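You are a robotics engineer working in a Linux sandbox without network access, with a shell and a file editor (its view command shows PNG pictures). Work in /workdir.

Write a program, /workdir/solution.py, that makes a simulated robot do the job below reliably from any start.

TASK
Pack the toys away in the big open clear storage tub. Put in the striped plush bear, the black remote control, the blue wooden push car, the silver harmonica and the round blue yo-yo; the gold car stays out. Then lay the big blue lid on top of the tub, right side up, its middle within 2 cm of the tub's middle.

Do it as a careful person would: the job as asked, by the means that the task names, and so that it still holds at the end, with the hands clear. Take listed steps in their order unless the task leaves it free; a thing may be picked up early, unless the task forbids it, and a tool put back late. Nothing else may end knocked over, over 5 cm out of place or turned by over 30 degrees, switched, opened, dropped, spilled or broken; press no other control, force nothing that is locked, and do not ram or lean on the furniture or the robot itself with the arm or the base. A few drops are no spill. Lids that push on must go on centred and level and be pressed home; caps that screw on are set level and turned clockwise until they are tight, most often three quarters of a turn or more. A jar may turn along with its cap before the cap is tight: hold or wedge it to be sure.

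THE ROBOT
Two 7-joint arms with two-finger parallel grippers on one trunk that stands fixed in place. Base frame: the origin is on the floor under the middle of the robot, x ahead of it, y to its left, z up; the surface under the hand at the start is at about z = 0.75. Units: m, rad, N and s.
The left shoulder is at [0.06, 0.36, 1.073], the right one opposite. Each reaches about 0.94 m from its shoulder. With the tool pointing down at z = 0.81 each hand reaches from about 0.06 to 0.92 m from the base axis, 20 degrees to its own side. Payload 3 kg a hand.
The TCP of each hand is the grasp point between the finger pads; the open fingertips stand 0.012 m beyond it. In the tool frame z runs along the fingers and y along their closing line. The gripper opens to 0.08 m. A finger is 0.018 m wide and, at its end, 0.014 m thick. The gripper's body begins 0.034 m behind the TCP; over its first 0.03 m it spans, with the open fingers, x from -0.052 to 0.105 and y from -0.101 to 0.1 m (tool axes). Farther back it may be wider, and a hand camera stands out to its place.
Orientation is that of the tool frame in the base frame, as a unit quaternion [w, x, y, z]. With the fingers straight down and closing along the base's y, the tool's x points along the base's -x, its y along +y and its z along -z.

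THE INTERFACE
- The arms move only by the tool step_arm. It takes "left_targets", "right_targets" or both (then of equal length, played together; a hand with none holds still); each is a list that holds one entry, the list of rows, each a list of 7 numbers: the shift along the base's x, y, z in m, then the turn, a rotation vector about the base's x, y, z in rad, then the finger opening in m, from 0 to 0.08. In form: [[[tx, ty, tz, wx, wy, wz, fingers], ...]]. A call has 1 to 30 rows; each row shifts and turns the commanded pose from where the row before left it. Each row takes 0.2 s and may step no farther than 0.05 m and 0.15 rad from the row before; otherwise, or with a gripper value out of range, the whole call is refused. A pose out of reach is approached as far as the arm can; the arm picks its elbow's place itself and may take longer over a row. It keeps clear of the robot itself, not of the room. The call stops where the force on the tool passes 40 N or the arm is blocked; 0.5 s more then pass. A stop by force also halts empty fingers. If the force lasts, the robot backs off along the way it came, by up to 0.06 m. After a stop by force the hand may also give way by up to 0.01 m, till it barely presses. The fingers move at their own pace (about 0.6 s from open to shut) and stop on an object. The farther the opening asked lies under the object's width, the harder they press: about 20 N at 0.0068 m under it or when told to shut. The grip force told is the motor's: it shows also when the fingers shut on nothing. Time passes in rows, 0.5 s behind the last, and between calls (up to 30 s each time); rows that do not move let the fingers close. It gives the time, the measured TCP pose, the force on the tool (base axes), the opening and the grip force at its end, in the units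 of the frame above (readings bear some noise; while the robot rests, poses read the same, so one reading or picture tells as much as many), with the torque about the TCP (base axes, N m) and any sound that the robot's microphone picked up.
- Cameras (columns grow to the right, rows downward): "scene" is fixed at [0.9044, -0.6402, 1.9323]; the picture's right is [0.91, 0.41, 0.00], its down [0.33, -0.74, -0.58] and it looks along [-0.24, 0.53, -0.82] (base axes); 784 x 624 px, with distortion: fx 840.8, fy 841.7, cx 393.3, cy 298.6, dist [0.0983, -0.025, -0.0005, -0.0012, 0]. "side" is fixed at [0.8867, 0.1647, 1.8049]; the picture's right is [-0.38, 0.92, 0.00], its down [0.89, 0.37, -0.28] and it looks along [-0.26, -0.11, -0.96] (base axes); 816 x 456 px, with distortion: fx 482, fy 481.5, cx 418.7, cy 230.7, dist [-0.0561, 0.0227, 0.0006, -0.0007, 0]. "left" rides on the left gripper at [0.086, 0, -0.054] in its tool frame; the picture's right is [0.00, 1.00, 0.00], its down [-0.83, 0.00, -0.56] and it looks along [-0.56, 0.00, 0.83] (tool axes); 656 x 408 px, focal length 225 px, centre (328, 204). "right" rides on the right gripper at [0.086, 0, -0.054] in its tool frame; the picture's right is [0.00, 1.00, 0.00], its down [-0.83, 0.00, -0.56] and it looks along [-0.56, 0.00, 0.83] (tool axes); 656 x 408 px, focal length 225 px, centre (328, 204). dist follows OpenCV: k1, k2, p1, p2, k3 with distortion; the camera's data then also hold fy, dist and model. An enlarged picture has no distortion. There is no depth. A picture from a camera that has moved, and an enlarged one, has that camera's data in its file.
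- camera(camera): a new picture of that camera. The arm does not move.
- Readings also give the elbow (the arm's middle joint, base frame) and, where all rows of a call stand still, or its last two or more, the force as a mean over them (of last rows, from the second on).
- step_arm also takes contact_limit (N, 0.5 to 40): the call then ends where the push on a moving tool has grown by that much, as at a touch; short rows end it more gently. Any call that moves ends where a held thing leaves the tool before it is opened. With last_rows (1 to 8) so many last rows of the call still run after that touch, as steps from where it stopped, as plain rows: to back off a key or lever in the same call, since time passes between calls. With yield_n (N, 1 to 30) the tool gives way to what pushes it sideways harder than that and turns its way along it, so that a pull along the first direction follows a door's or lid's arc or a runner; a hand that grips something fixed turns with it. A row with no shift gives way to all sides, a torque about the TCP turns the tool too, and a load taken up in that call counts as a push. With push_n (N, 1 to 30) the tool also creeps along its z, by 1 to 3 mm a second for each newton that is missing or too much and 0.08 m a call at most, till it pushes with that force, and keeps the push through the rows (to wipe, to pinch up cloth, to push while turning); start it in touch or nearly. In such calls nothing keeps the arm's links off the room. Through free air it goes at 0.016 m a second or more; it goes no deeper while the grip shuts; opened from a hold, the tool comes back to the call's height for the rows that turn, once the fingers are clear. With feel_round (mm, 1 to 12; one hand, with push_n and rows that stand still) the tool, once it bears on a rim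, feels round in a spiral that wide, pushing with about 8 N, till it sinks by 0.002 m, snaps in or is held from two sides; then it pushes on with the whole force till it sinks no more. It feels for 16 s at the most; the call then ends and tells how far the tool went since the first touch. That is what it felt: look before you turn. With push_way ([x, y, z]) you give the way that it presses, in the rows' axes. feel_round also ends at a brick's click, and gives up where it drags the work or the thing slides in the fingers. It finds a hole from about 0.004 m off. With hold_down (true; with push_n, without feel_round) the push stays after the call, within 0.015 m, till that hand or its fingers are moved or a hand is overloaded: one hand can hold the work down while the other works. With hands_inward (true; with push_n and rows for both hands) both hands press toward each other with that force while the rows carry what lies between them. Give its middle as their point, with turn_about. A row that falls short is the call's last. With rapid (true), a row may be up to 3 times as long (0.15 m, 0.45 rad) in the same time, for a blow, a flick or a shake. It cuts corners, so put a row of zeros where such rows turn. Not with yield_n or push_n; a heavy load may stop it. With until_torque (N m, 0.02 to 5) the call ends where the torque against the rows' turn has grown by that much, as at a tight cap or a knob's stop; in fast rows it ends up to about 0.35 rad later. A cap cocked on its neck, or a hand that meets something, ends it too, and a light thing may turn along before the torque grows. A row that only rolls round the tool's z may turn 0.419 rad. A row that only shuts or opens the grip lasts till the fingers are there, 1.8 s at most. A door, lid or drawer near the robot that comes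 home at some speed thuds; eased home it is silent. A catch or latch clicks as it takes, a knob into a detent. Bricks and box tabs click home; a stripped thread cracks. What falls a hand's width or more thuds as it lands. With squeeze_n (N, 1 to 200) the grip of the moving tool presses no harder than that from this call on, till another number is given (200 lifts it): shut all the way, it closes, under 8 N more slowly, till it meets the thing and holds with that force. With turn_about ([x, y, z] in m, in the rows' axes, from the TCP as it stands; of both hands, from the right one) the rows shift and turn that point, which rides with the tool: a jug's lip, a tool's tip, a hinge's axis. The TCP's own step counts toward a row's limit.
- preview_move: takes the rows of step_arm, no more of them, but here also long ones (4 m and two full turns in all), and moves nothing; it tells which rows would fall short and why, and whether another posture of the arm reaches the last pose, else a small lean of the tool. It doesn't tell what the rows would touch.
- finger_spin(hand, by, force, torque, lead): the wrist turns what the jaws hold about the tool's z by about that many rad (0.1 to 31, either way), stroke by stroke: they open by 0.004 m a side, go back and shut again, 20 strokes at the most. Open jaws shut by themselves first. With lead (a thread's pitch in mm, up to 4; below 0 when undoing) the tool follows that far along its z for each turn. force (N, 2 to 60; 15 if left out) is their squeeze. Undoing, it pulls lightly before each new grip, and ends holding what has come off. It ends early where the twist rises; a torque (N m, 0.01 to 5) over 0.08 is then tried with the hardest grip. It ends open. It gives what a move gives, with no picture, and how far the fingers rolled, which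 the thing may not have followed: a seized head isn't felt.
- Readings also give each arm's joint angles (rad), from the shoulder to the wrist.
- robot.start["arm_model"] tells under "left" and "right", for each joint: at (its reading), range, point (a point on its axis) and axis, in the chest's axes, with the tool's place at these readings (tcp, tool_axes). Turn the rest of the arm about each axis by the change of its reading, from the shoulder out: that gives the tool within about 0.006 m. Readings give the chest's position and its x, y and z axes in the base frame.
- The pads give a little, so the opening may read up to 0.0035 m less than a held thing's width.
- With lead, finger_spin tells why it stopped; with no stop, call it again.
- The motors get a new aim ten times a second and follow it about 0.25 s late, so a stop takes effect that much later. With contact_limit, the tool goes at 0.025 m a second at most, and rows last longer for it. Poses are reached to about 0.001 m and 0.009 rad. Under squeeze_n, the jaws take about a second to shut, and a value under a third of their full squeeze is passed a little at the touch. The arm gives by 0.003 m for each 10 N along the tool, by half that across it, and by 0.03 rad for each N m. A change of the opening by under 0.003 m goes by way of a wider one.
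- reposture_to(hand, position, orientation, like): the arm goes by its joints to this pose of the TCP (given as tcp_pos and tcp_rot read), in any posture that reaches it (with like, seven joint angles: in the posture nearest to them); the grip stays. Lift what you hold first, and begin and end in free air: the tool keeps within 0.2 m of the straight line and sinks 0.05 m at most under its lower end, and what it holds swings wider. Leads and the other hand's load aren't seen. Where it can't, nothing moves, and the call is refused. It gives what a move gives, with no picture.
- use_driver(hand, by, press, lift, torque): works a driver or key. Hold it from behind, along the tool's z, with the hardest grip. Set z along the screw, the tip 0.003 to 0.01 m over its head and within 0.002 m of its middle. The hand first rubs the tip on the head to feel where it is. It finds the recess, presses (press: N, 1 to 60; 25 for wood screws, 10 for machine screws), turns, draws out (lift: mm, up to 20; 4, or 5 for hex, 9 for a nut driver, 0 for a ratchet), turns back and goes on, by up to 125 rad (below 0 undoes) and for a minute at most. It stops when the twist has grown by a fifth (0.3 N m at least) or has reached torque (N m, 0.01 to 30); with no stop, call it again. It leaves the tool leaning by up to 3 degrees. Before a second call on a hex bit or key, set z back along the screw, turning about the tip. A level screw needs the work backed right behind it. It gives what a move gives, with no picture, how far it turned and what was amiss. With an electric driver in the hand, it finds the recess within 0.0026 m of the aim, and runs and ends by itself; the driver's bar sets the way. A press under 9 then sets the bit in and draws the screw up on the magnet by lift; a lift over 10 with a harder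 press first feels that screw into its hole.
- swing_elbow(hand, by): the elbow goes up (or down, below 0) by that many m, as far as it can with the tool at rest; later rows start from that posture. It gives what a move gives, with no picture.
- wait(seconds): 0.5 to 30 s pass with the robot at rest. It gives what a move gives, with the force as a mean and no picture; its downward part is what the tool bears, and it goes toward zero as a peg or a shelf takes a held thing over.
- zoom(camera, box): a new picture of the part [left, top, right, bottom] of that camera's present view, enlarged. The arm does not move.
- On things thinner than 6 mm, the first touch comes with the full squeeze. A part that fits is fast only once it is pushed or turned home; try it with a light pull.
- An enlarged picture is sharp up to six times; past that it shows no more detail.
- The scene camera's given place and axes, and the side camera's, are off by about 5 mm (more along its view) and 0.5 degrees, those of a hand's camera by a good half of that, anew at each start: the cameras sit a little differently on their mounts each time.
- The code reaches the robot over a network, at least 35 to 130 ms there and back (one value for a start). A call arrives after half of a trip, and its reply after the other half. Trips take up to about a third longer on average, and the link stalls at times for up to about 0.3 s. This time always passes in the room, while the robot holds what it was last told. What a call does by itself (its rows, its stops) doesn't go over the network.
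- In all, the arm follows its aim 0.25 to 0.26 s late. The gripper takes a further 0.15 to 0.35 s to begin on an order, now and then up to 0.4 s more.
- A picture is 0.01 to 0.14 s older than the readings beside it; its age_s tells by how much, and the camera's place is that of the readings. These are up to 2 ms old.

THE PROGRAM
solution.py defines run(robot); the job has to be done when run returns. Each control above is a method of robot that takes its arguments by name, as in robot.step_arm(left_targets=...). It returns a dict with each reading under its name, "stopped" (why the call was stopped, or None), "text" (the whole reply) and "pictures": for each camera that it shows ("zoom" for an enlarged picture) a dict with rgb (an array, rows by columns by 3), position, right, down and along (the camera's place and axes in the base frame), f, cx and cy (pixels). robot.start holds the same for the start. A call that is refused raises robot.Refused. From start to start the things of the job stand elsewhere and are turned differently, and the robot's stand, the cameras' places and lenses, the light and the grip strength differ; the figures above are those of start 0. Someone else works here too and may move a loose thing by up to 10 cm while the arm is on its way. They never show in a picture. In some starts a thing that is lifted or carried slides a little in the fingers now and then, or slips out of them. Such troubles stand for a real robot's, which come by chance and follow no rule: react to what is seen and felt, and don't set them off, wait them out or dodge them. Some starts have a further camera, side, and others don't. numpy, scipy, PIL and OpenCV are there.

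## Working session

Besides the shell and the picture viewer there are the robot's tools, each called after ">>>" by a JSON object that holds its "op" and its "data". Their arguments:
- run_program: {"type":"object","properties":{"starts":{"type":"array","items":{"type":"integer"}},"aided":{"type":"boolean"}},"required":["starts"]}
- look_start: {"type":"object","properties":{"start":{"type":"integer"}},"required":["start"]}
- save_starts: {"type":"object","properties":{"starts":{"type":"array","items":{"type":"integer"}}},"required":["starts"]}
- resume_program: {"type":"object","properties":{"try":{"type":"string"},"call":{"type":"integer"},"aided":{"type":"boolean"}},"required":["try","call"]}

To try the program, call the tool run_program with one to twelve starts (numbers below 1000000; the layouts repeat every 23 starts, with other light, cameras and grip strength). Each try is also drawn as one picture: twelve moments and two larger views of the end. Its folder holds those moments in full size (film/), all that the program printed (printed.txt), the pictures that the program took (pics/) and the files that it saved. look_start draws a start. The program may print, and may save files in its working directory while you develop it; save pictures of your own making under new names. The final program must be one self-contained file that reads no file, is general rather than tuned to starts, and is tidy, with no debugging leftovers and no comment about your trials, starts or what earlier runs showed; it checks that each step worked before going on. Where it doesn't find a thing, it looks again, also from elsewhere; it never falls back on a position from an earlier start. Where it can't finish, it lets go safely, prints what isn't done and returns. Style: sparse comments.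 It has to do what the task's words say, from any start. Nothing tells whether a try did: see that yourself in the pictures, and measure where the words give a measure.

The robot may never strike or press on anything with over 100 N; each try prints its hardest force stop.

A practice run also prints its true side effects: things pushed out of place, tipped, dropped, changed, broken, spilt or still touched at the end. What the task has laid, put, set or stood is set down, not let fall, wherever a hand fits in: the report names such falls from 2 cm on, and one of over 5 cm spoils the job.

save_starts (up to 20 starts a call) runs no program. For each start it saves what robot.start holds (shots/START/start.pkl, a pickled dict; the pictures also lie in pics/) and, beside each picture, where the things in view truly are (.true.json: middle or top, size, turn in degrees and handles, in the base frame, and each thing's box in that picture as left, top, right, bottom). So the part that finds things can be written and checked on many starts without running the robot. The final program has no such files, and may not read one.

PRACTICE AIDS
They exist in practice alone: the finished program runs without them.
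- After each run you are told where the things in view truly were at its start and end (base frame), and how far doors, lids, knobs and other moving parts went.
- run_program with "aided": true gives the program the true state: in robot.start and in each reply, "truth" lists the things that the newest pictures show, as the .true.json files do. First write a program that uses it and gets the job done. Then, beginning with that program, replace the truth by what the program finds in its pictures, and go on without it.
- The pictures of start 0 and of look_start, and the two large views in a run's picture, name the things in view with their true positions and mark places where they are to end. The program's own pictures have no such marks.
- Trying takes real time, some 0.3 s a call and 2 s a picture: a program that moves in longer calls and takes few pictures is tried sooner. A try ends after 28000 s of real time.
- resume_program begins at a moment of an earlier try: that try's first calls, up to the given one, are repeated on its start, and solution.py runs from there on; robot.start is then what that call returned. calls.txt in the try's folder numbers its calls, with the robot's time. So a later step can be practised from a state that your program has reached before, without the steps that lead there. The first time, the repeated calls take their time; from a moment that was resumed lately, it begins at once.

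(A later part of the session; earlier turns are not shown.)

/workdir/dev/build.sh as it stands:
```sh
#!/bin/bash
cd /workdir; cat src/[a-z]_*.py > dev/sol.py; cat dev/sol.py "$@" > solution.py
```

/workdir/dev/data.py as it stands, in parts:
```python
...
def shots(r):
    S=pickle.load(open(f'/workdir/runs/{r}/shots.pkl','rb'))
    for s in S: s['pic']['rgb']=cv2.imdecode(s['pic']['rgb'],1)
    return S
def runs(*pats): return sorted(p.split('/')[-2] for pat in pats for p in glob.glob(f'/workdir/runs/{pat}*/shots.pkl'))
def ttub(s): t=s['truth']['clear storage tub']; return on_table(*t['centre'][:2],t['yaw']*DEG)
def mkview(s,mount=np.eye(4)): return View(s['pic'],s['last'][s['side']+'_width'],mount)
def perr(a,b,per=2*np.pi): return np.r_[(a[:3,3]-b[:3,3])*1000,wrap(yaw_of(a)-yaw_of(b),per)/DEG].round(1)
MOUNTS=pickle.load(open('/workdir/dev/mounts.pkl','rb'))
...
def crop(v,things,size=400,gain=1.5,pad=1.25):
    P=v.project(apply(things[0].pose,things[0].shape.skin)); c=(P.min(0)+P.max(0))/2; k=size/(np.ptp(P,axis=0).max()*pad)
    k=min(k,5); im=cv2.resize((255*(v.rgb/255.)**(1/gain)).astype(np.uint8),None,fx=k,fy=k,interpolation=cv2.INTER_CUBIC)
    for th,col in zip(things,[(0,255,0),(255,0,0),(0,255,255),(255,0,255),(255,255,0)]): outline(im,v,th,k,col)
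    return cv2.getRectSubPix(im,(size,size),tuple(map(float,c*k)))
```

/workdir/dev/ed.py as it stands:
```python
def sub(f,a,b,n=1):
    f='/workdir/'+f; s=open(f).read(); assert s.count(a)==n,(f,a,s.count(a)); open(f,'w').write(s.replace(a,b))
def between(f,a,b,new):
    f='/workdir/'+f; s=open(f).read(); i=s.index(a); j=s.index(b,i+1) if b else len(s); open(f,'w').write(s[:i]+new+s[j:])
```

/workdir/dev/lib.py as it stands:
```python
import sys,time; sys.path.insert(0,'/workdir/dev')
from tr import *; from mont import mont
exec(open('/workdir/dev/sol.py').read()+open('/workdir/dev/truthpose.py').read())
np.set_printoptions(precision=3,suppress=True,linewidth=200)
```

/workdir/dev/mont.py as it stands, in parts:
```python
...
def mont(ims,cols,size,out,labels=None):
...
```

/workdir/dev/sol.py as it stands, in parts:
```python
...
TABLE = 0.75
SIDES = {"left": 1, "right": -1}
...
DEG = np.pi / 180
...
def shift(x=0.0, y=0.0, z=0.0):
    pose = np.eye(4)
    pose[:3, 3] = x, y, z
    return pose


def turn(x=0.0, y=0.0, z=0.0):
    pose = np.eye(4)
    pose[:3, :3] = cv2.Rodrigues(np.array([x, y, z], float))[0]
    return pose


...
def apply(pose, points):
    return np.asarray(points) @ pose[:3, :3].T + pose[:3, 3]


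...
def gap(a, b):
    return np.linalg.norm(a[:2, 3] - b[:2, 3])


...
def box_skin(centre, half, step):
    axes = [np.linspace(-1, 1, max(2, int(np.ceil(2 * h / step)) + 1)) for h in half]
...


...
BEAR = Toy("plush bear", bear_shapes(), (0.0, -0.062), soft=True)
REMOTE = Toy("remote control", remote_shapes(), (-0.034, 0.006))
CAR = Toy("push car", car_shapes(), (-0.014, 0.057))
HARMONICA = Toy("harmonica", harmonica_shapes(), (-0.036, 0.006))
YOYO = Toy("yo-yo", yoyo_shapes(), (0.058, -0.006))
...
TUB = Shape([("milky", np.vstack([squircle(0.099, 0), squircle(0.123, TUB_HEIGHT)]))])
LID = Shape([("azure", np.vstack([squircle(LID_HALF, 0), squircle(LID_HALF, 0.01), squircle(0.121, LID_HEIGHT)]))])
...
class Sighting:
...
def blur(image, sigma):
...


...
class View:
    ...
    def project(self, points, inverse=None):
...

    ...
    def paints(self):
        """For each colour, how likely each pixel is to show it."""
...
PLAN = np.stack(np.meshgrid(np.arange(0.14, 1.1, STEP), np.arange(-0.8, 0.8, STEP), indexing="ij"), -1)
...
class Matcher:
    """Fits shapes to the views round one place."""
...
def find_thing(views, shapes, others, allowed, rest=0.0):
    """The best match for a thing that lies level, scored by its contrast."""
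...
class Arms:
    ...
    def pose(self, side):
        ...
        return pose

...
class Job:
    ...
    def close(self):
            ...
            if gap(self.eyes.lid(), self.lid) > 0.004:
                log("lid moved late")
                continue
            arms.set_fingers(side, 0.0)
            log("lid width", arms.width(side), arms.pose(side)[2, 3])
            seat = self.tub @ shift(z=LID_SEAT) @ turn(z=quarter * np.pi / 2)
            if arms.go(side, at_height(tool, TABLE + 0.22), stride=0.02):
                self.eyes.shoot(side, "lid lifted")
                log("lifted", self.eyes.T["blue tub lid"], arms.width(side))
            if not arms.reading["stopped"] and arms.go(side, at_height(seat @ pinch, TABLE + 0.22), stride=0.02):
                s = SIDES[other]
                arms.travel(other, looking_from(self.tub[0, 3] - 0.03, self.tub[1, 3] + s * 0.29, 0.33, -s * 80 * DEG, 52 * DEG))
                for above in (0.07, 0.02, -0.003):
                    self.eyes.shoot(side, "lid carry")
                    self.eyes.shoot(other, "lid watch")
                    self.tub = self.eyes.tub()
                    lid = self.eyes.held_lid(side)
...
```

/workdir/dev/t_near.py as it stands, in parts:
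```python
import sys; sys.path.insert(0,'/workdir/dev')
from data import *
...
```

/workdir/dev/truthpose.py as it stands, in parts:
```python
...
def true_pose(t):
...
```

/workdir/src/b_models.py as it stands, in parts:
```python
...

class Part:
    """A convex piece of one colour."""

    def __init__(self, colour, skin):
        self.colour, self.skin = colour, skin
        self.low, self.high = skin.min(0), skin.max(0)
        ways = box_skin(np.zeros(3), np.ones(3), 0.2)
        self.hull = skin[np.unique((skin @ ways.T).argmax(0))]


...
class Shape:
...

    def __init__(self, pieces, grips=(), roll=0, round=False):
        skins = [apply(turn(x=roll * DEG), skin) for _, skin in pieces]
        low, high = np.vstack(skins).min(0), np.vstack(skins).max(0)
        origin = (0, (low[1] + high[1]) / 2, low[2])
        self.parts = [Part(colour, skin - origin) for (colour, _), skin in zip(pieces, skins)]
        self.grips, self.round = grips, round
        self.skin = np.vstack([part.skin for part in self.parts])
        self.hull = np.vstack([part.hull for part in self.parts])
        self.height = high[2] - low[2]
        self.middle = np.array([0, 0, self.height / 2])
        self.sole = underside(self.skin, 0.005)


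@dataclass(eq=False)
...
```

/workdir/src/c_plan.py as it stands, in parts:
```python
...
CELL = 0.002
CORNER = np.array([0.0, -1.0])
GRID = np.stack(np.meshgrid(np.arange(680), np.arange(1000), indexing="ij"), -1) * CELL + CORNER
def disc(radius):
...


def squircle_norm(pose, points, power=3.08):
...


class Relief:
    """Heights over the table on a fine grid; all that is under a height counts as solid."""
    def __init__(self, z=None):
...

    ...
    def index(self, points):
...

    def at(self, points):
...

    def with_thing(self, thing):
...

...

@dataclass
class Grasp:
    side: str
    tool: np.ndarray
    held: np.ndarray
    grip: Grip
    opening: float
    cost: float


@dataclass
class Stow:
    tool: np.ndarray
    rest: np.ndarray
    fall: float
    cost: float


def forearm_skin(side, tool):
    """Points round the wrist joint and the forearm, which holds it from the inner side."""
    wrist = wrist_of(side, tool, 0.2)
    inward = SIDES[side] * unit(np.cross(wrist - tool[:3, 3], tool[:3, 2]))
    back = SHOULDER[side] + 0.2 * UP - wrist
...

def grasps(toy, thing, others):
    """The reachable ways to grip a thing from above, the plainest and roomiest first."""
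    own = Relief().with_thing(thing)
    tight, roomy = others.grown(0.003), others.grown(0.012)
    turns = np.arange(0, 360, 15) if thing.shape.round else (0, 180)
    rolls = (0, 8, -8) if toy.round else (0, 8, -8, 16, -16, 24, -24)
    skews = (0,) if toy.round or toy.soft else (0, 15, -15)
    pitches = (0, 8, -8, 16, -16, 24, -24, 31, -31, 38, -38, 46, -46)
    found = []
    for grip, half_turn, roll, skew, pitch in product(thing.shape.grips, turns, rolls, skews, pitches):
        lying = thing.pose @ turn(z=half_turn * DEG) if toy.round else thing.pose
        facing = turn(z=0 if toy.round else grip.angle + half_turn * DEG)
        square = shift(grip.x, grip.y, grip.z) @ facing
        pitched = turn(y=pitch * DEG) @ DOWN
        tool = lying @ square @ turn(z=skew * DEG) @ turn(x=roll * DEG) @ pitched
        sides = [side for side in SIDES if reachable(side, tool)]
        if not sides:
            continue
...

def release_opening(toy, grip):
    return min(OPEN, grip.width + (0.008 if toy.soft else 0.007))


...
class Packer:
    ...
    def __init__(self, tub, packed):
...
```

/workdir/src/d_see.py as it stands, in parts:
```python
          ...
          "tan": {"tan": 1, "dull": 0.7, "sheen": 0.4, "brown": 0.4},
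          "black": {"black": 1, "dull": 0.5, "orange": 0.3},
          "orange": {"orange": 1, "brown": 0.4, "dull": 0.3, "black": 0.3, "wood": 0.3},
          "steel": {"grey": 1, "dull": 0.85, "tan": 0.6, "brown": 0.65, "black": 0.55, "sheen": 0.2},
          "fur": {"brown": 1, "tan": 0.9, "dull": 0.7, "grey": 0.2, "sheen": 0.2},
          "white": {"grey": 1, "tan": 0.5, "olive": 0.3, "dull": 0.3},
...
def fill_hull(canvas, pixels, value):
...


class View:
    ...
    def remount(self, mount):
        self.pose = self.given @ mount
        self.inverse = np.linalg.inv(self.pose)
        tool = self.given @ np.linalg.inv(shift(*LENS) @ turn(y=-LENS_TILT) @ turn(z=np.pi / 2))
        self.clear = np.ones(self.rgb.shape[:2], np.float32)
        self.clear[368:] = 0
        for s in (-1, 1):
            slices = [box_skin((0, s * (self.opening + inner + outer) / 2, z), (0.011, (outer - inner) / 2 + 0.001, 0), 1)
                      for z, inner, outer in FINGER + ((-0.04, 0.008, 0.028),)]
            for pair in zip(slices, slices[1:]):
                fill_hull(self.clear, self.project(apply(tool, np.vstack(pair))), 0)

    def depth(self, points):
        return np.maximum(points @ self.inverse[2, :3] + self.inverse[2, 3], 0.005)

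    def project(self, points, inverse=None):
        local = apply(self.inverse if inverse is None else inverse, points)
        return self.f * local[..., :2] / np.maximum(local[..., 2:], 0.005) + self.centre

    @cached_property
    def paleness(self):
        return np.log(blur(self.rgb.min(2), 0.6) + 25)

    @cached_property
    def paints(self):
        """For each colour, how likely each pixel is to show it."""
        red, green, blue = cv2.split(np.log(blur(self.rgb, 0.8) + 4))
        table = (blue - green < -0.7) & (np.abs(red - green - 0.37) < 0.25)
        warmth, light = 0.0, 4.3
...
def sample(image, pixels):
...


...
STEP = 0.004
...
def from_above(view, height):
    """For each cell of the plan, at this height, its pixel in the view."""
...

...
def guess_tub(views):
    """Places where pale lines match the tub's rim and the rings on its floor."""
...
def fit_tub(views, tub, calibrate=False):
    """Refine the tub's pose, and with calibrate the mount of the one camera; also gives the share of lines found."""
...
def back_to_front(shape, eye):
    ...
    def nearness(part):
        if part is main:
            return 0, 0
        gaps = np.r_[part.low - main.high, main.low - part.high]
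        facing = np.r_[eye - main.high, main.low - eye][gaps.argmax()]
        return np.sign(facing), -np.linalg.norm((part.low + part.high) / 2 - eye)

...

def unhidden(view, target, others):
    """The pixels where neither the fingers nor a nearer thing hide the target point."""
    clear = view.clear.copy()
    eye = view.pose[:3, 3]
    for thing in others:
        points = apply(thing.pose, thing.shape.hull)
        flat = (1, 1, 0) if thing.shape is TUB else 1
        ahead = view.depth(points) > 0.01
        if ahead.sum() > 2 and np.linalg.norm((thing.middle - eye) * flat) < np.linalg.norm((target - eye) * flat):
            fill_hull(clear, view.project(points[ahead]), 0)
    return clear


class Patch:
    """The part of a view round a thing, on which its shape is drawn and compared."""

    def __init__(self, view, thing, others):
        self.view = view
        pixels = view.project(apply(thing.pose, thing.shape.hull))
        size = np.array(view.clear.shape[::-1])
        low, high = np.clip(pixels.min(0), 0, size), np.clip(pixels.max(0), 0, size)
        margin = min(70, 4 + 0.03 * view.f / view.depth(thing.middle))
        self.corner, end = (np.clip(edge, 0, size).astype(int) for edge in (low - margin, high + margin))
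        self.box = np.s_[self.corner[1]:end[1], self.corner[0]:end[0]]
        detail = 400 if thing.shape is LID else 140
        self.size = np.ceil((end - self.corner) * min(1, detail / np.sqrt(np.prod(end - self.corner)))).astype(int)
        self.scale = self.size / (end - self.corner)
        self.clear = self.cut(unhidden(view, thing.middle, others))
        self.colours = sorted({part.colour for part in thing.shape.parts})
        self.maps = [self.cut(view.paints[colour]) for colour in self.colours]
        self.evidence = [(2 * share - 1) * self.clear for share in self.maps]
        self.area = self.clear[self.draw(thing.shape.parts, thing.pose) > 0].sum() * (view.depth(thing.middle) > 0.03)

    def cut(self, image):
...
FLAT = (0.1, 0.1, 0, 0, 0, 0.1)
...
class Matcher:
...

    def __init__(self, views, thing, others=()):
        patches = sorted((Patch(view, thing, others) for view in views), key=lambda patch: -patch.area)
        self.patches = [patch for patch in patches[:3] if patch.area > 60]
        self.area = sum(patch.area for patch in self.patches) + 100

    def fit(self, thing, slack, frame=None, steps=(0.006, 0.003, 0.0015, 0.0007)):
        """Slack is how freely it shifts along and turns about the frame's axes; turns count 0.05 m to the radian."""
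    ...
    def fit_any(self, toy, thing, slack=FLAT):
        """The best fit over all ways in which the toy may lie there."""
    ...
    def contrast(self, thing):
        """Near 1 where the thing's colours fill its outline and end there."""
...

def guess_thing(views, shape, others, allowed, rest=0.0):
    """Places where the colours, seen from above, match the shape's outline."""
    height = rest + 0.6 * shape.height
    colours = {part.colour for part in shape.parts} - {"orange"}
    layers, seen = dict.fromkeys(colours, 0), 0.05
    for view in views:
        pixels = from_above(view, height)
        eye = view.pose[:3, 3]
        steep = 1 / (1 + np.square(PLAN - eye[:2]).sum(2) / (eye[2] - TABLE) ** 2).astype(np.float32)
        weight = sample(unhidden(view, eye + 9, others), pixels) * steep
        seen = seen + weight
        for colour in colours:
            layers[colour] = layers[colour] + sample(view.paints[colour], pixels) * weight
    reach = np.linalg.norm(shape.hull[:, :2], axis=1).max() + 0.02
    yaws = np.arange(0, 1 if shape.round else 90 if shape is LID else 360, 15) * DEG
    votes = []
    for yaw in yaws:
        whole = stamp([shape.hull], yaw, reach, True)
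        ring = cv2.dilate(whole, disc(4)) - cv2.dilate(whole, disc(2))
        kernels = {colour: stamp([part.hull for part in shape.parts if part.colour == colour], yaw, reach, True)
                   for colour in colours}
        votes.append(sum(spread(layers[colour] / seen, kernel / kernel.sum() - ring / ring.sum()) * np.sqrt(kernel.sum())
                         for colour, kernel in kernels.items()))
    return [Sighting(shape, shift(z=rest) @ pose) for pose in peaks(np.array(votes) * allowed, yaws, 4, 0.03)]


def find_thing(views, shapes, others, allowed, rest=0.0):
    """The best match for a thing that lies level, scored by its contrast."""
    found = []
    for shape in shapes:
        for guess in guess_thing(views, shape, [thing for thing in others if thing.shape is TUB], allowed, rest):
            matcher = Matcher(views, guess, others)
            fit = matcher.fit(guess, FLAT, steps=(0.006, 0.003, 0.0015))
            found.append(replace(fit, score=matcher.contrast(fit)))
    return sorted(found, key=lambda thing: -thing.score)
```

View /workdir/v/a.png

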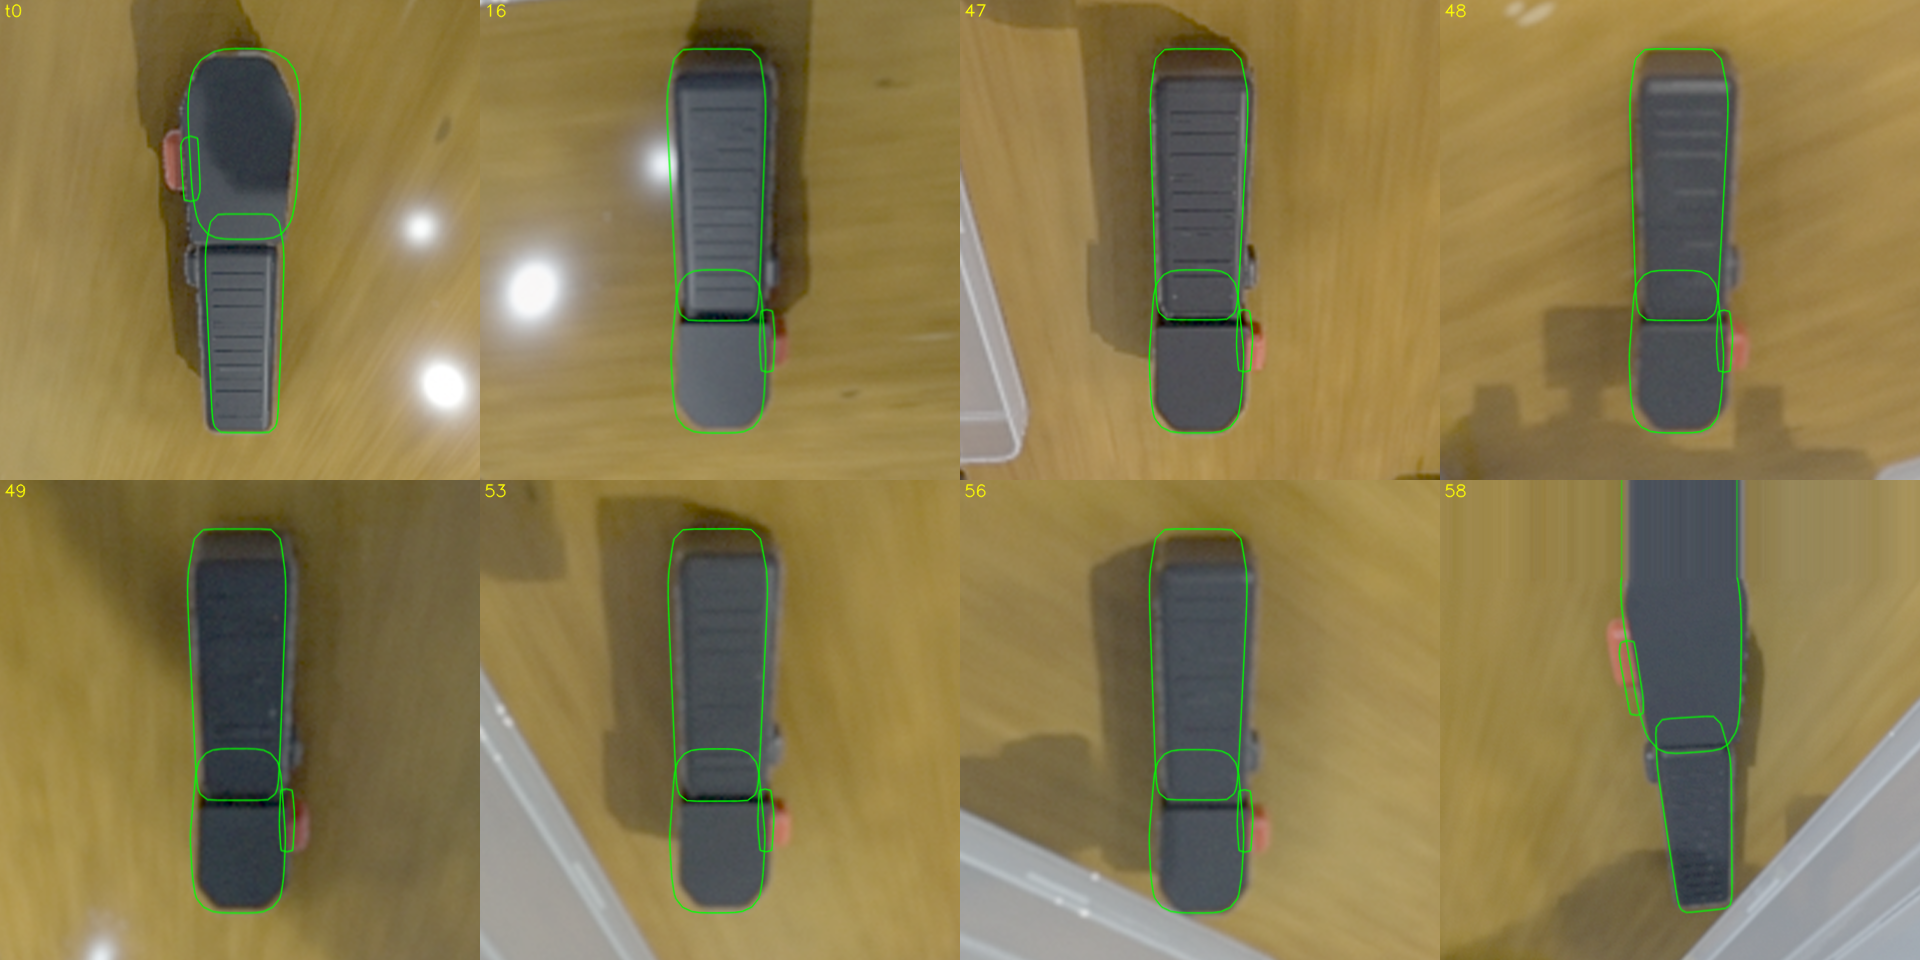

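```bash
cd /workdir && cat > /tmp/e.py <<'E'
import sys; sys.path.insert(0,'/workdir/dev')
from ed import *
import re
f='/workdir/src/c_plan.py'; s=open(f).read()
i=s.index('def grasps'); j=s.index('def release_opening')
g=s[i:j].replace('thing.shape.round','shape.round').replace('toy.round','shape.round').replace('thing.shape.grips','shape.grips').replace('    own = Relief()','    shape = thing.shape\n    own = Relief()')
s=s[:i]+g+s[j:].replace('toy.round','shape.round'); open(f,'w').write(s)
between('src/b_models.py','    def __init__(self, pieces, grips=(), roll=0','        self.skin = np.vstack','''    def __init__(self, pieces, grips=(), roll=0, round=False):
        pieces = [(colour, apply(turn(x=roll * DEG), skin)) for colour, skin in pieces]
        body = np.vstack([skin for colour, skin in pieces if colour != "orange"])
        low, high = body.min(0), body.max(0)
        self.parts = []
        for colour, skin in pieces:
            skin = skin - (0, (low[1] + high[1]) / 2, low[2])
            if colour in GLOSSY:
                self.parts += [Part(colour, skin[skin[:, 2] > skin[:, 2].max() - 0.005]), Part(GLOSSY[colour], skin)]
            else:
                self.parts.append(Part(colour, skin))
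        self.grips, self.round = grips, round
''')
sub('src/b_models.py','''class Part:''','''# The upright flanks of glossy things mirror the table, so they have colours of their own.
GLOSSY = {"black": "black flank", "steel": "steel flank"}


class Part:''')
sub('src/d_see.py','''          "orange": {"orange": 1,''','''          "black flank": {"black": 1, "dull": 0.85, "brown": 0.8, "orange": 0.5, "sheen": 0.45, "wood": 0.3},
          "orange": {"orange": 1,''')
sub('src/d_see.py','''          "fur": {''','''          "steel flank": {"grey": 0.9, "dull": 0.9, "tan": 0.6, "brown": 0.85, "black": 0.7, "sheen": 0.45, "wood": 0.3},
          "fur": {''')
sub('src/d_see.py','''        if part is main:
            return 0, 0
''','''        if part is main or part.colour in GLOSSY.values():
            return (0 if part is main else -2), 0
''')
sub('src/d_see.py','''- {"orange"}''','''- {"orange", *GLOSSY.values()}''')
E
python /tmp/e.py && dev/build.sh && python dev/t_near.py && python dev/t_find.py
```

```text
008_start0 down harmonica [-26.2  17.9  70.5] 0 0.32 0
011_start47 down harmonica [15.7  3.1 14.7] 0 0.15 0
011_start47 down harmonica [5.9 3.3 3.4] 0 0.27 0
011_start47 down yo-yo [-2.3  9.   0. ] 0 0.66 0
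011_start48 down harmonica [4.1 1.5 1. ] 0 0.64 0
011_start49 down harmonica [27.9  2.3 26.7] 0 0.22 0
011_start49 down harmonica [4.6 2.7 3.4] 0 0.63 0
011_start49 hover harmonica [ 1.4 -1.   0.8] 1 0.65 90
011_start49 down harmonica [19.9 -8.2  0. ] 0 0.37 90
011_start53 hover remote control [-1.3  0.2  0. ] 3 0.77 90
011_start53 hover remote control [-1.6  0.1  0. ] 3 0.77 90
011_start53 down harmonica [ 2.2 -5.5 11.9] 0 0.12 0
011_start53 hover harmonica [-32.7   1.4  -0.9] 1 0.40 0
011_start53 down harmonica [-28.3   1.6   0.8] 0 0.44 0
011_start58 down plush bear [-15.6   0.2  -2.5] 0 0.47 None
011_start58 down remote control [0.7 6.  3.4] 0 0.68 0
011_start61 hover remote control [-2.9 -1.5  0.8] 0 0.21 0
011_start61 down push car [ 0.9  3.4 -2.6] 0 0.44 0
('hover', 'plush bear') med [-1.15 -0.75  0.4   0.74  0.05] p90 [2.  1.6 1.8] minc 0.69
('down', 'plush bear') med [-1.75  0.35 -1.25  0.55  0.03] p90 [4.7 2.5 4.2] minc 0.47
('hover', 'remote control') med [-1.   -0.3   0.    0.82  0.1 ] p90 [3.4 1.4 0.8] minc 0.21
('down', 'remote control') med [ 0.75 -0.65  0.    0.71  0.03] p90 [2.8 2.8 1.8] minc 0.59
('hover', 'push car') med [ 0.4  -0.4   0.    0.83  0.15] p90 [0.9 0.9 0.8] minc 0.67
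('down', 'push car') med [0.7  0.   0.   0.77 0.04] p90 [1.1 2.1 2.1] minc 0.44
('hover', 'harmonica') med [0.4  1.1  0.   0.88 0.03] p90 [2.3 1.8 0.9] minc 0.40
('down', 'harmonica') med [1.6  1.3  0.   0.69 0.03] p90 [23.7  4.6 13.6] minc 0.12
('hover', 'yo-yo') med [-0.3   0.25  0.    0.89  0.05] p90 [1.1 1.2 0. ] minc 0.79
('down', 'yo-yo') med [0.3  0.25 0.   0.82 0.03] p90 [2.  1.2 0. ] minc 0.58
t0 tub [-0.2  0.1 -0. ] [0.95, 0.4, 0.36] lid [ 0.  -1.   1.1] 0.90 bea [ 0  1 -2] 0.69/0.29 car [0 0 0] 0.78/0.20 yo- [0 0] 0.87/0.61 con [1 0 0] 0.70/0.22 har [ 1  2 -1] 0.78/0.68 3.2s
16 tub [-0.1  0.   0.1] [0.93, 0.37, 0.36] lid [-1. -1.  0.] 0.83 bea [1 0 1] 0.73/0.00 car [0 0 0] 0.80/0.28 yo- [ 0 -2] 0.87/0.57 con [ 2  0 -1] 0.75/0.00 har [ 0 -1  1] 0.80/0.29 3.1s
47 tub [ 0.1  0.1 -0.2] [0.93, 0.41, 0.4] lid [-2.  -1.  -0.6] 0.83 bea [1 2 2] 0.78/0.00 car [1 0 0] 0.80/0.00 yo- [1 0] 0.84/0.16 con [0 1 0] 0.67/0.07 har [0 0 1] 0.85/0.28 3.2s
48 tub [ 0.1 -0.  -0. ] [0.91, 0.4, 0.38] lid [-0.5 -1.  -0.6] 0.86 bea [ 0 -1  3] 0.75/0.30 car [-1  0  0] 0.82/0.24 yo- [0 0] 0.87/0.04 con [ 0  1 -1] 0.71/0.03 har [2 0 0] 0.87/0.33 3.0s
49 tub [-0.3  0.7  0.2] [0.95, 0.39, 0.32] lid [-0.5  0.   0.6] 0.85 bea [0 0 1] 0.72/0.28 car [ 0 -1  0] 0.76/0.00 yo- [2 0] 0.83/0.35 con [0 3 0] 0.67/0.19 har [0 0 2] 0.76/0.23 3.1s
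53 tub [-0.2 -0.2  0.2] [0.93, 0.35, 0.36] lid [ 0.  -1.5 -0.6] 0.89 bea [ 1 -1  3] 0.76/0.30 car [0 0 0] 0.77/0.31 yo- [0 0] 0.79/0.33 con [ 1  0 -2] 0.68/0.06 har [0 0 1] 0.73/0.36 2.9s
56 tub [ 0.1  0.2 -0.3] [0.96, 0.39, 0.35] lid [-0.5 -0.5  0.6] 0.86 bea [3 0 1] 0.74/0.28 car [ 0  0 -1] 0.78/0.00 yo- [0 0] 0.85/0.53 con [0 1 2] 0.68/0.25 har [ 0  2 -1] 0.79/0.35 3.0s
58 tub [-0.1  0.1  0.4] [0.95, 0.37, 0.35] lid [-2.5 -1.  -0.6] 0.90 bea [-1  1  0] 0.73/0.26 car [ 0  0 -1] 0.82/0.26 yo- [0 0] 0.86/0.44 con [-1  1 -2] 0.64/0.21 har [1 1 0] 0.82/0.34 2.9s
61 tub [-0.5  0.2  0. ] [0.96, 0.37, 0.33] lid [-1.5 -1.  -0.6] 0.88 bea [ 1  0 -1] 0.74/0.21 car [-1  0  1] 0.76/0.40 yo- [-1  0] 0.80/0.67 con [ 2 -1 -2] 0.63/0.16 har [-1  0  0] 0.83/0.40 3.0s
64 tub [-0.5  0.5  0.3] [0.92, 0.4, 0.35] lid [-1.  -1.   0.6] 0.85 bea [0 0 0] 0.75/0.00 car [ 0 -1  0] 0.78/0.00 yo- [ 1 -1] 0.85/0.53 con [2 0 0] 0.76/0.00 har [ 2 -1  0] 0.70/0.29 2.9s
```

```bash
cd /workdir && cat > /tmp/r.py <<'E'
import sys; sys.path.insert(0,'/workdir/dev')
from data import *
ims=[];lab=[]
for r,want in (('008_start0',HARMONICA),('011_start61',YOYO)):
    S=shots(r); V=[mkview(s,MOUNTS[r,s['side']]) for s in S[:6]]; T=S[5]['truth']; tub=ttub(S[0])
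    others=[Sighting(TUB,tub)]; allowed=(squircle_norm(tub,PLAN)>.11)&(PLAN[...,0]>.25)&(abs(PLAN[...,1])<.6)
    for toy in (BEAR,CAR,YOYO,REMOTE,HARMONICA):
        f=find_thing(V,toy.shapes[:1],others,allowed); b=f[0]
        if toy is want:
            g=[g for g in f if gap(g.pose,b.pose)>.03][0]; print(g.pose[:3,3],g.score)
            for p in Matcher(V,g,others).patches[:2]: ims.append(crop(p.view,[g],400,pad=4)); lab.append(r+toy.name); print(p.area)
        others.append(b); allowed&=Relief().with_thing(b).at(PLAN)==0
for r,tag in (('011_start61','hover remote control'),('011_start53','hover harmonica')):
    S=shots(r); s=[s for s in S if s['tag']==tag][-1]; v=mkview(s,MOUNTS[r,s['side']]); ims+= [v.rgb,(255*np.dstack([v.paints['wood'],v.paints['black' if 'rem' in tag else 'steel'],v.paints['blue']])).astype(np.uint8)]; lab+=[tag,'']
mont(ims,4,(480,320),'v/a.png',lab)
E
python /tmp/r.py
```

```text
[0.621 0.514 0.75 ] 0.6839347699070163
1626.0
710.0
[0.905 0.11  0.75 ] 0.5520403011225655
830.0
285.0
```

View /workdir/v/a.png

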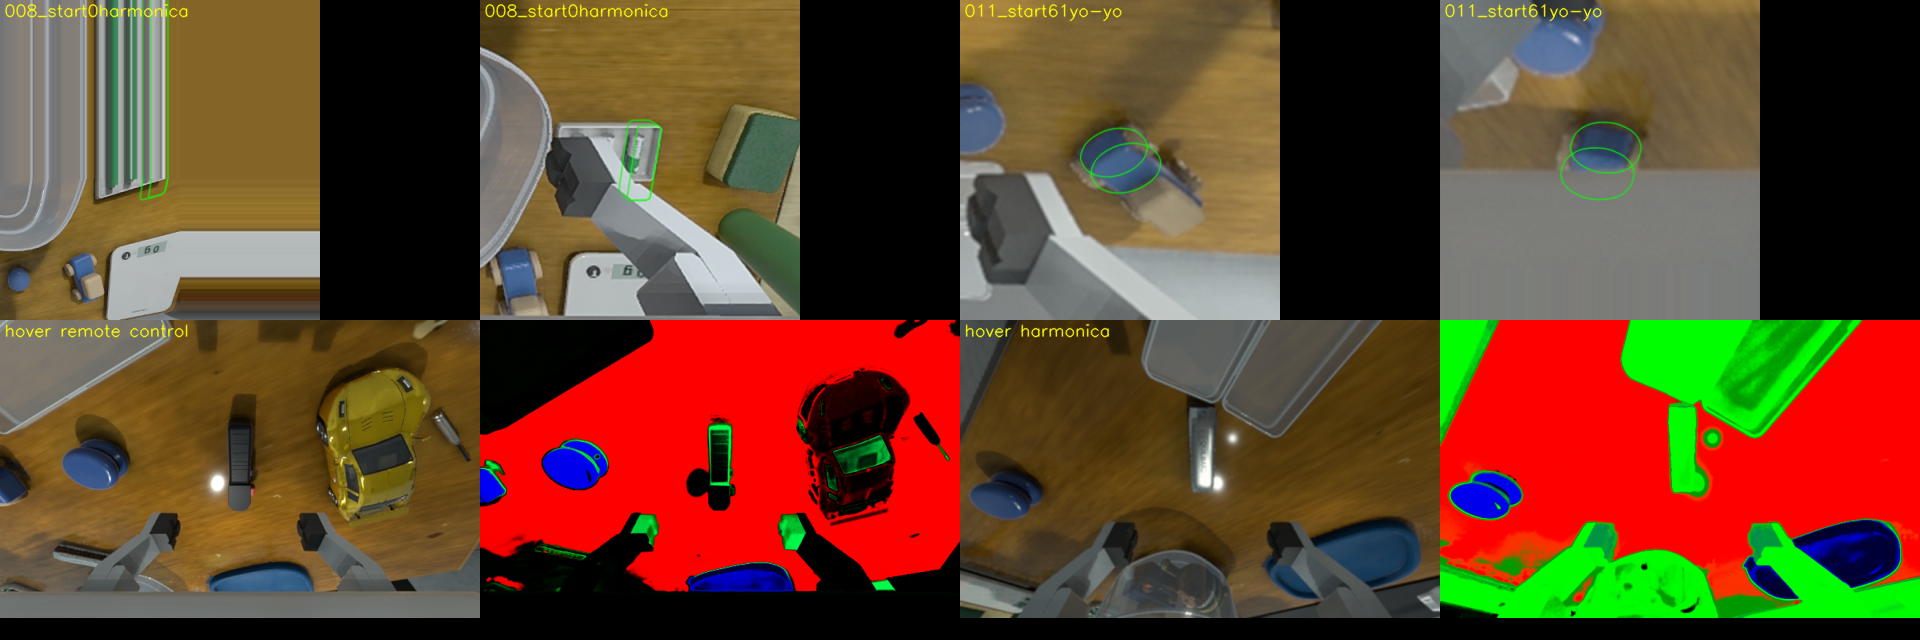

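```bash
cd /workdir && cat > /tmp/r.py <<'E'
import sys; sys.path.insert(0,'/workdir/dev')
from data import *
for r in runs('011','008'):
    S=shots(r)
    for s in [s for s in S if s['tag']=='hover remote control'][:1]:
        v=mkview(s,MOUNTS[r,s['side']]); P=true_pose(s['truth'][NAMES[REMOTE]])
        red, green, blue = cv2.split(np.log(blur(v.rgb, 0.8) + 4))
        table = (blue - green < -0.7) & (np.abs(red - green - 0.37) < 0.25)
        warmth, light = float(np.median((red - green)[table])) - 0.32, float(np.percentile(green[table], 85))
        F=np.dstack([red - green - warmth, blue - green + 0.7 * warmth, green - (light + 4.3) / 2])
        o=[]
        for x in (-.04,.02):
            px=np.rint(v.project(apply(P,box_skin((x,0,.03),(.012,.005,0),.001)))).astype(int); f=F[px[:,1],px[:,0]]; o+=[np.median(f,0).round(2),np.median(v.rgb[px[:,1],px[:,0]],0)]
        print(r,'%.2f %.2f'%(warmth,light),*o)
E
python /tmp/r.py
```

```text
008_start0 0.01 4.37 [-0.17  0.2  -1.73] [ 8. 10. 13.] [-0.11  0.1  -0.86] [26. 29. 32.]
008_start16 -0.02 4.26 [-0.09  0.12 -0.7 ] [28. 32. 37.] [-0.09  0.12 -0.79] [26. 30. 34.]
011_start47 0.10 4.37 [-0.11  0.18 -1.16] [20. 20. 23.] [-0.1   0.18 -1.16] [21. 21. 23.]
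011_start48 0.07 4.42 [-0.14  0.18 -1.21] [18. 19. 23.] [-0.12  0.16 -1.23] [18. 19. 22.]
011_start49 -0.04 4.25 [-0.18  0.16 -1.61] [ 7. 10. 13.] [-0.18  0.18 -1.71] [ 6.  9. 12.]
011_start53 0.02 4.39 [-0.14  0.11 -1.15] [18. 21. 24.] [-0.15  0.11 -1.24] [16. 18. 21.]
011_start56 0.00 4.35 [-0.17  0.14 -1.07] [18. 22. 26.] [-0.15  0.15 -1.15] [16. 20. 24.]
011_start58 -0.01 4.30 [-0.16  0.21 -1.15] [16. 19. 25.] [-0.16  0.22 -1.28] [13. 16. 22.]
011_start61 0.02 4.61 [-0.07  0.   -0.03] [76. 79. 79.] [-0.07  0.01 -0.31] [57. 60. 60.]
011_start64 -0.02 4.19 [-0.12  0.12 -1.14] [15. 18. 21.] [-0.12  0.12 -1.2 ] [15. 18. 21.]
```

```bash
cd /workdir
cat > /tmp/e.py <<'E'
import sys; sys.path.insert(0,'/workdir/dev')
from ed import *
sub('src/d_see.py','''"black": {"black": 1, "dull": 0.5, "orange": 0.3},''','''"black": {"black": 1, "dull": 0.5, "grey": 0.42, "orange": 0.3},''')
between('src/d_see.py','def unhidden','class Patch','''@dataclass
class Surround:
    """What may hide a thing or be taken for it."""
    things: tuple = ()
    clutter: Relief = None

    def mask(self, view, target=None):
        """The pixels free of the fingers, the tub, the clutter and the things nearer than the target point."""
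        clear = view.clear.copy()
        eye = view.pose[:3, 3]
        for thing in self.things:
            points = apply(thing.pose, thing.shape.hull)
            points = points[view.depth(points) > 0.01]
            nearer = target is None or np.linalg.norm(thing.middle - eye) < np.linalg.norm(target - eye)
            if len(points) > 2 and (nearer or thing.shape is TUB):
                fill_hull(clear, view.project(points), 0)
        for height in (0.001, 0.025) if self.clutter else ():
            clear[self.clutter.at(view.ground(height)) > height] = 0
        return clear


''')
sub('src/d_see.py','''    def __init__(self, view, thing, others):
        self.view = view''','''    def __init__(self, view, thing, surround):
        self.view = view''')
sub('src/d_see.py','''        self.clear = self.cut(unhidden(view, thing.middle, others))
''','''        mask = surround.mask(view, thing.middle)
        rim = np.vstack([apply(shift(*step) @ thing.pose, thing.shape.hull) for step in product((-0.006, 0.006), repeat=2)])
        self.whole = sample(mask, view.project(rim)[None]).mean()
        self.clear = self.cut(mask)
''')
sub('src/d_see.py','''    def __init__(self, views, thing, others=()):
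        patches = sorted((Patch(view, thing, others) for view in views), key=lambda patch: -patch.area)
''','''    def __init__(self, views, thing, surround=Surround()):
        patches = sorted((Patch(view, thing, surround) for view in views), key=lambda patch: -patch.area * patch.whole)
''')
sub('src/d_see.py','''        self.area = sum(patch.area for patch in self.patches) + 100
''','''        self.area = sum(patch.area for patch in self.patches) + 100
        self.whole = max((patch.whole for patch in self.patches), default=0)
''')
sub('src/d_see.py','''    @cached_property
    def paleness''','''    def ground(self, height):
        """Where each pixel's ray comes down to this height over the table."""
        if height not in self.grounds:
            columns, rows = np.meshgrid(*((np.arange(n) - c) / self.f for n, c in zip(self.clear.shape[::-1], self.centre)))
            rays = np.dstack([columns, rows, np.ones_like(rows)]) @ self.pose[:3, :3].T
            reach = (self.pose[2, 3] - TABLE - height) / np.maximum(-rays[..., 2:], 0.05)
            self.grounds[height] = (self.pose[:2, 3] + reach * rays[..., :2]).astype(np.float32)
        return self.grounds[height]

    @cached_property
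    def paleness''')
sub('src/d_see.py','''        self.inverse = np.linalg.inv(self.pose)
''','''        self.inverse, self.grounds = np.linalg.inv(self.pose), {}
''')
sub('src/d_see.py','def guess_thing(views, shape, others, allowed','def guess_thing(views, shape, surround, allowed')
sub('src/d_see.py','sample(unhidden(view, eye + 9, others), pixels) * steep','sample(surround.mask(view, eye), pixels) * steep')
between('src/d_see.py','def find_thing',None,'''def find_thing(views, shapes, surround, allowed, rest=0.0):
    """The matches for a thing that lies level, the best first, scored by their contrast."""
    found = []
    for shape in shapes:
        for guess in guess_thing(views, shape, surround, allowed, rest):
            matcher = Matcher(views, guess, surround)
            fit = matcher.fit(guess, FLAT, steps=(0.006, 0.003, 0.0015))
            found.append(replace(fit, score=matcher.contrast(fit) * min(1, matcher.whole + 0.15)))
    return sorted(found, key=lambda thing: -thing.score)


def map_clutter(views, things):
    """All else that covers the table, taken to be the higher the broader it is, and the wall behind."""
    seen = bare = np.zeros(PLAN.shape[:2], bool)
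    for view in views:
        pixels = from_above(view, 0)
        clear = cv2.erode(sample(Surround(things).mask(view), pixels), disc(2)) > 0.99
        seen, bare = seen | clear, bare | clear & (sample(view.paints["wood"], pixels) > 0.6)
    count, labels, sizes, _ = cv2.connectedComponentsWithStats((seen & ~bare).astype(np.uint8), connectivity=4)
    covered = (labels > 0) & (sizes[labels, cv2.CC_STAT_AREA] > 40)
    covered = cv2.dilate(cv2.morphologyEx(covered.astype(np.uint8), cv2.MORPH_CLOSE, disc(3)), disc(1))
    z = covered * np.minimum(0.07, 0.02 + 1.5 * STEP * cv2.distanceTransform(covered, cv2.DIST_L2, 3))
    table = PLAN[cv2.morphologyEx(bare.astype(np.uint8), cv2.MORPH_OPEN, disc(3)) > 0]
    table = table[np.abs(table[:, 1]) < 0.55]
    normals = [(np.cos(angle), np.sin(angle)) for angle in np.arange(-15, 15.1, 0.5) * DEG]
    normal = min(normals, key=lambda normal: (table @ normal).max(initial=0.85) / normal[0])
    z[PLAN @ normal > (table @ normal).max(initial=0.85)] = 0.4
    to_plan = np.c_[np.eye(2) * CELL, (CORNER - PLAN[0, 0])[::-1]] / STEP
    flags = cv2.INTER_NEAREST | cv2.WARP_INVERSE_MAP
    return Relief(cv2.warpAffine(z.astype(np.float32), to_plan, GRID.shape[1::-1], flags=flags, borderMode=cv2.BORDER_REPLICATE))
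''')
E
python /tmp/e.py && dev/build.sh && cat > dev/t_find.py <<'E'
import sys; sys.path.insert(0,'/workdir/dev')
from data import *
ims=[];lab=[]
for r in runs('011','008'):
    S=shots(r); V=[mkview(s) for s in S[:6]]; T=S[5]['truth']; t0=time.time()
    tubs=[fit_tub(V,g) for g in guess_tub(V)]; tub=max(tubs,key=lambda t:t[2])[0]
    out=['%s tub %s %s'%(r[-2:],perr(tub,ttub(S[0]),np.pi/2)[[0,1,3]],[round(t[2].item(),2) for t in tubs])]
    for k,side in enumerate(SIDES):
        p,m,sh=fit_tub(V[k::2],tub,True); out.append('%s %s %.2f'%(side[0],((m-MOUNTS[r,side])[:3,3]*1000).round(1),sh))
    tub=fit_tub(V,tub)[0]; out.append(str(perr(tub,ttub(S[0]),np.pi/2)[[0,1,3]])+'\n   ')
    others=[Sighting(TUB,tub)]; allowed=(squircle_norm(tub,PLAN)>.11)&(PLAN[...,0]>.25)&(abs(PLAN[...,1])<.6)
    f=find_thing(V,[LID],Surround(others),allowed); lid=f[0]; out.append('lid %s %.2f'%(perr(f[0].pose,true_pose(T['blue tub lid']),np.pi/2)[[0,1,3]],f[0].score))
    for toy in (BEAR,CAR,YOYO,REMOTE,HARMONICA):
        f=find_thing(V,toy.shapes[:1],Surround(others),allowed); b=Matcher(V,f[0],Surround(others)).fit_any(toy,f[0]); others.append(b)
        allowed&=Relief().with_thing(b).at(PLAN)==0
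        sec=max([g.score for g in f if gap(g.pose,b.pose)>.03],default=0)
        out.append('%s%s %s %.2f/%.2f'%(toy.name.split()[-1][:3],toy.shapes.index(b.shape) or '',perr(b.pose,true_pose(T[NAMES[toy]]),np.pi if toy is HARMONICA else 2*np.pi)[[0,1,3][:2 if toy is YOYO else 3]].round().astype(int),f[0].score,sec))
    C=map_clutter(V,others+[lid])
    print(' '.join(out),'%.1fs'%(time.time()-t0))
    R=Relief()
    for t in others+[lid]: R=R.with_thing(t)
    w=[sample(v.clear,from_above(v,0))/(1e-3+np.square(PLAN-v.pose[:2,3]).sum(2))**2+1e-9 for v in V]
    im=sum(sample(v.rgb,from_above(v,0))*k[...,None] for v,k in zip(V,w))/sum(w)[...,None]
    im=cv2.resize((255*(im/255)**.6).astype(np.uint8),None,fx=2,fy=2)
    for m,col in ((C.at(PLAN)>0,(255,0,0)),(C.at(PLAN)>.2,(255,0,255))):
        cv2.drawContours(im,cv2.findContours(cv2.resize(m.astype(np.uint8),None,fx=2,fy=2),cv2.RETR_LIST,1)[0],-1,col,1)
    ims.append(np.ascontiguousarray(im[::-1,::-1])); lab.append(r[-2:])
mont(ims[:9],3,(660,400),'v/a.png',lab)
E
python dev/t_find.py
```

```text
t0 tub [ 2.6  1.9 -0.7] [0.7, 0.32, 0.31] l [-0.4  0.7 -0.6] 0.95 r [-1.2 -0.   1.7] 0.91 [-0.2 -0.1 -0. ]
    lid [ 0.  -0.5  0. ] 0.90 bea [ 0  1 -3] 0.69/0.29 car [1 0 0] 0.78/0.21 yo- [ 0 -2] 0.87/0.62 con [ 0  1 -1] 0.71/0.00 har [ 1  1 -2] 0.77/0.70 3.5s
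16 tub [-2.2 -0.6  3.9] [0.72, 0.3, 0.32] l [ 1.1  0.7 -0.4] 0.93 r [-0.6 -0.2  1.2] 0.87 [0.3 0.2 0.2]
    lid [ 0.   1.5 -0.6] 0.84 bea [ 1 -1  2] 0.73/0.34 car [1 1 0] 0.80/0.22 yo- [ 0 -1] 0.87/0.56 con [3 0 0] 0.77/0.00 har [ 0 -1  1] 0.80/0.27 3.6s
47 tub [ 2.4 -1.6  0.4] [0.88, 0.39, 0.37] l [-0.3 -0.3 -0.4] 0.93 r [-1.6 -1.3  2.6] 0.89 [ 0.3 -0.7 -0.3]
    lid [ 0.5 -1.  -1.1] 0.85 bea [1 0 3] 0.77/0.00 car [1 0 0] 0.80/0.00 yo- [ 1 -1] 0.84/0.41 con [ 0  0 -2] 0.71/0.00 har [ 0 -1  0] 0.85/0.26 3.8s
48 tub [-2.4  3.7  0.7] [0.8, 0.36, 0.34] l [-1.4 -2.2 -0.7] 0.92 r [-1.1 -0.4  0.8] 0.85 [ 0.2 -0.5 -0.1]
    lid [ 1. -1.  0.] 0.86 bea [1 0 2] 0.75/0.29 car [-2  0 -1] 0.80/0.24 yo- [ 0 -1] 0.85/0.64 con [ 1  1 -1] 0.72/0.04 har [2 0 0] 0.85/0.33 3.6s
49 tub [-0.3  2.6 -0.2] [0.76, 0.33, 0.3] l [-0.1 -0.1 -0.7] 0.96 r [ 0.6 -0.4  2. ] 0.90 [-0.6  0.7  0.4]
    lid [-1.5  1.   0. ] 0.86 bea [-2  2  1] 0.73/0.29 car [0 0 0] 0.76/0.00 yo- [-1  0] 0.84/0.34 con [0 3 0] 0.70/0.00 har [0 0 1] 0.76/0.17 3.7s
53 tub [-0.8  2.7 -1.2] [0.82, 0.35, 0.31] l [-0.9  0.4 -0.9] 0.94 r [-0.8 -0.7  1.9] 0.88 [-0.3 -0.6  0.3]
    lid [ 0.5 -1.  -0.6] 0.89 bea [ 1 -1  3] 0.76/0.31 car [0 0 0] 0.77/0.31 yo- [0 0] 0.79/0.36 con [ 0 -1 -2] 0.69/0.06 har [ 0 -1  0] 0.71/0.37 3.9s
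56 tub [ 1.9 -3.5  1.2] [0.64, 0.3, 0.3] l [ 0.8  1.1 -0.6] 0.96 r [ 0.4 -1.4  1.7] 0.88 [-0.1  0.3 -0.2]
    lid [-0.5  1.  -2.3] 0.86 bea [1 1 2] 0.74/0.00 car [-1  0  0] 0.78/0.00 yo- [1 0] 0.84/0.53 con [-1  2 -2] 0.69/0.17 har [-1  1  0] 0.78/0.28 3.6s
58 tub [ 0.6  3.5 -0.2] [0.79, 0.31, 0.32] l [-0.5 -0.3 -0.5] 0.95 r [-0.2  0.9 -1.3] 0.79 [-0.3  0.1  0.3]
    lid [-1.5 -0.5 -0.6] 0.90 bea [-1  2 -1] 0.73/0.26 car [ 0  0 -1] 0.82/0.26 yo- [0 0] 0.86/0.45 con [-1  0 -2] 0.67/0.16 har [1 1 0] 0.81/0.31 3.4s
61 tub [ 1.8 -1.1  0.3] [0.73, 0.29, 0.32] l [ 0.1  0.7 -0.5] 0.96 r [-1.6  0.8  2.7] 0.88 [-0.2  0.1  0.1]
    lid [ 0.  -1.  -1.1] 0.89 bea [ 1 -1  0] 0.73/0.26 car [0 0 0] 0.75/0.38 yo- [0 0] 0.80/0.67 con [ 4 -2 -2] 0.62/0.12 har [1 0 0] 0.82/0.26 3.5s
64 tub [0.8 2.2 0.8] [0.63, 0.34, 0.32] l [-2.1 -2.4 -1.5] 0.91 r [ 0.4 -2.1  0.9] 0.89 [-0.5  0.3  0.9]
    lid [-1.   0.5 -1.1] 0.86 bea [ 0  1 -1] 0.77/0.00 car [0 2 1] 0.75/0.00 yo- [0 1] 0.81/0.53 con [ 2 -1  0] 0.73/0.00 har [ 3 -1  0] 0.69/0.26 3.3s
```

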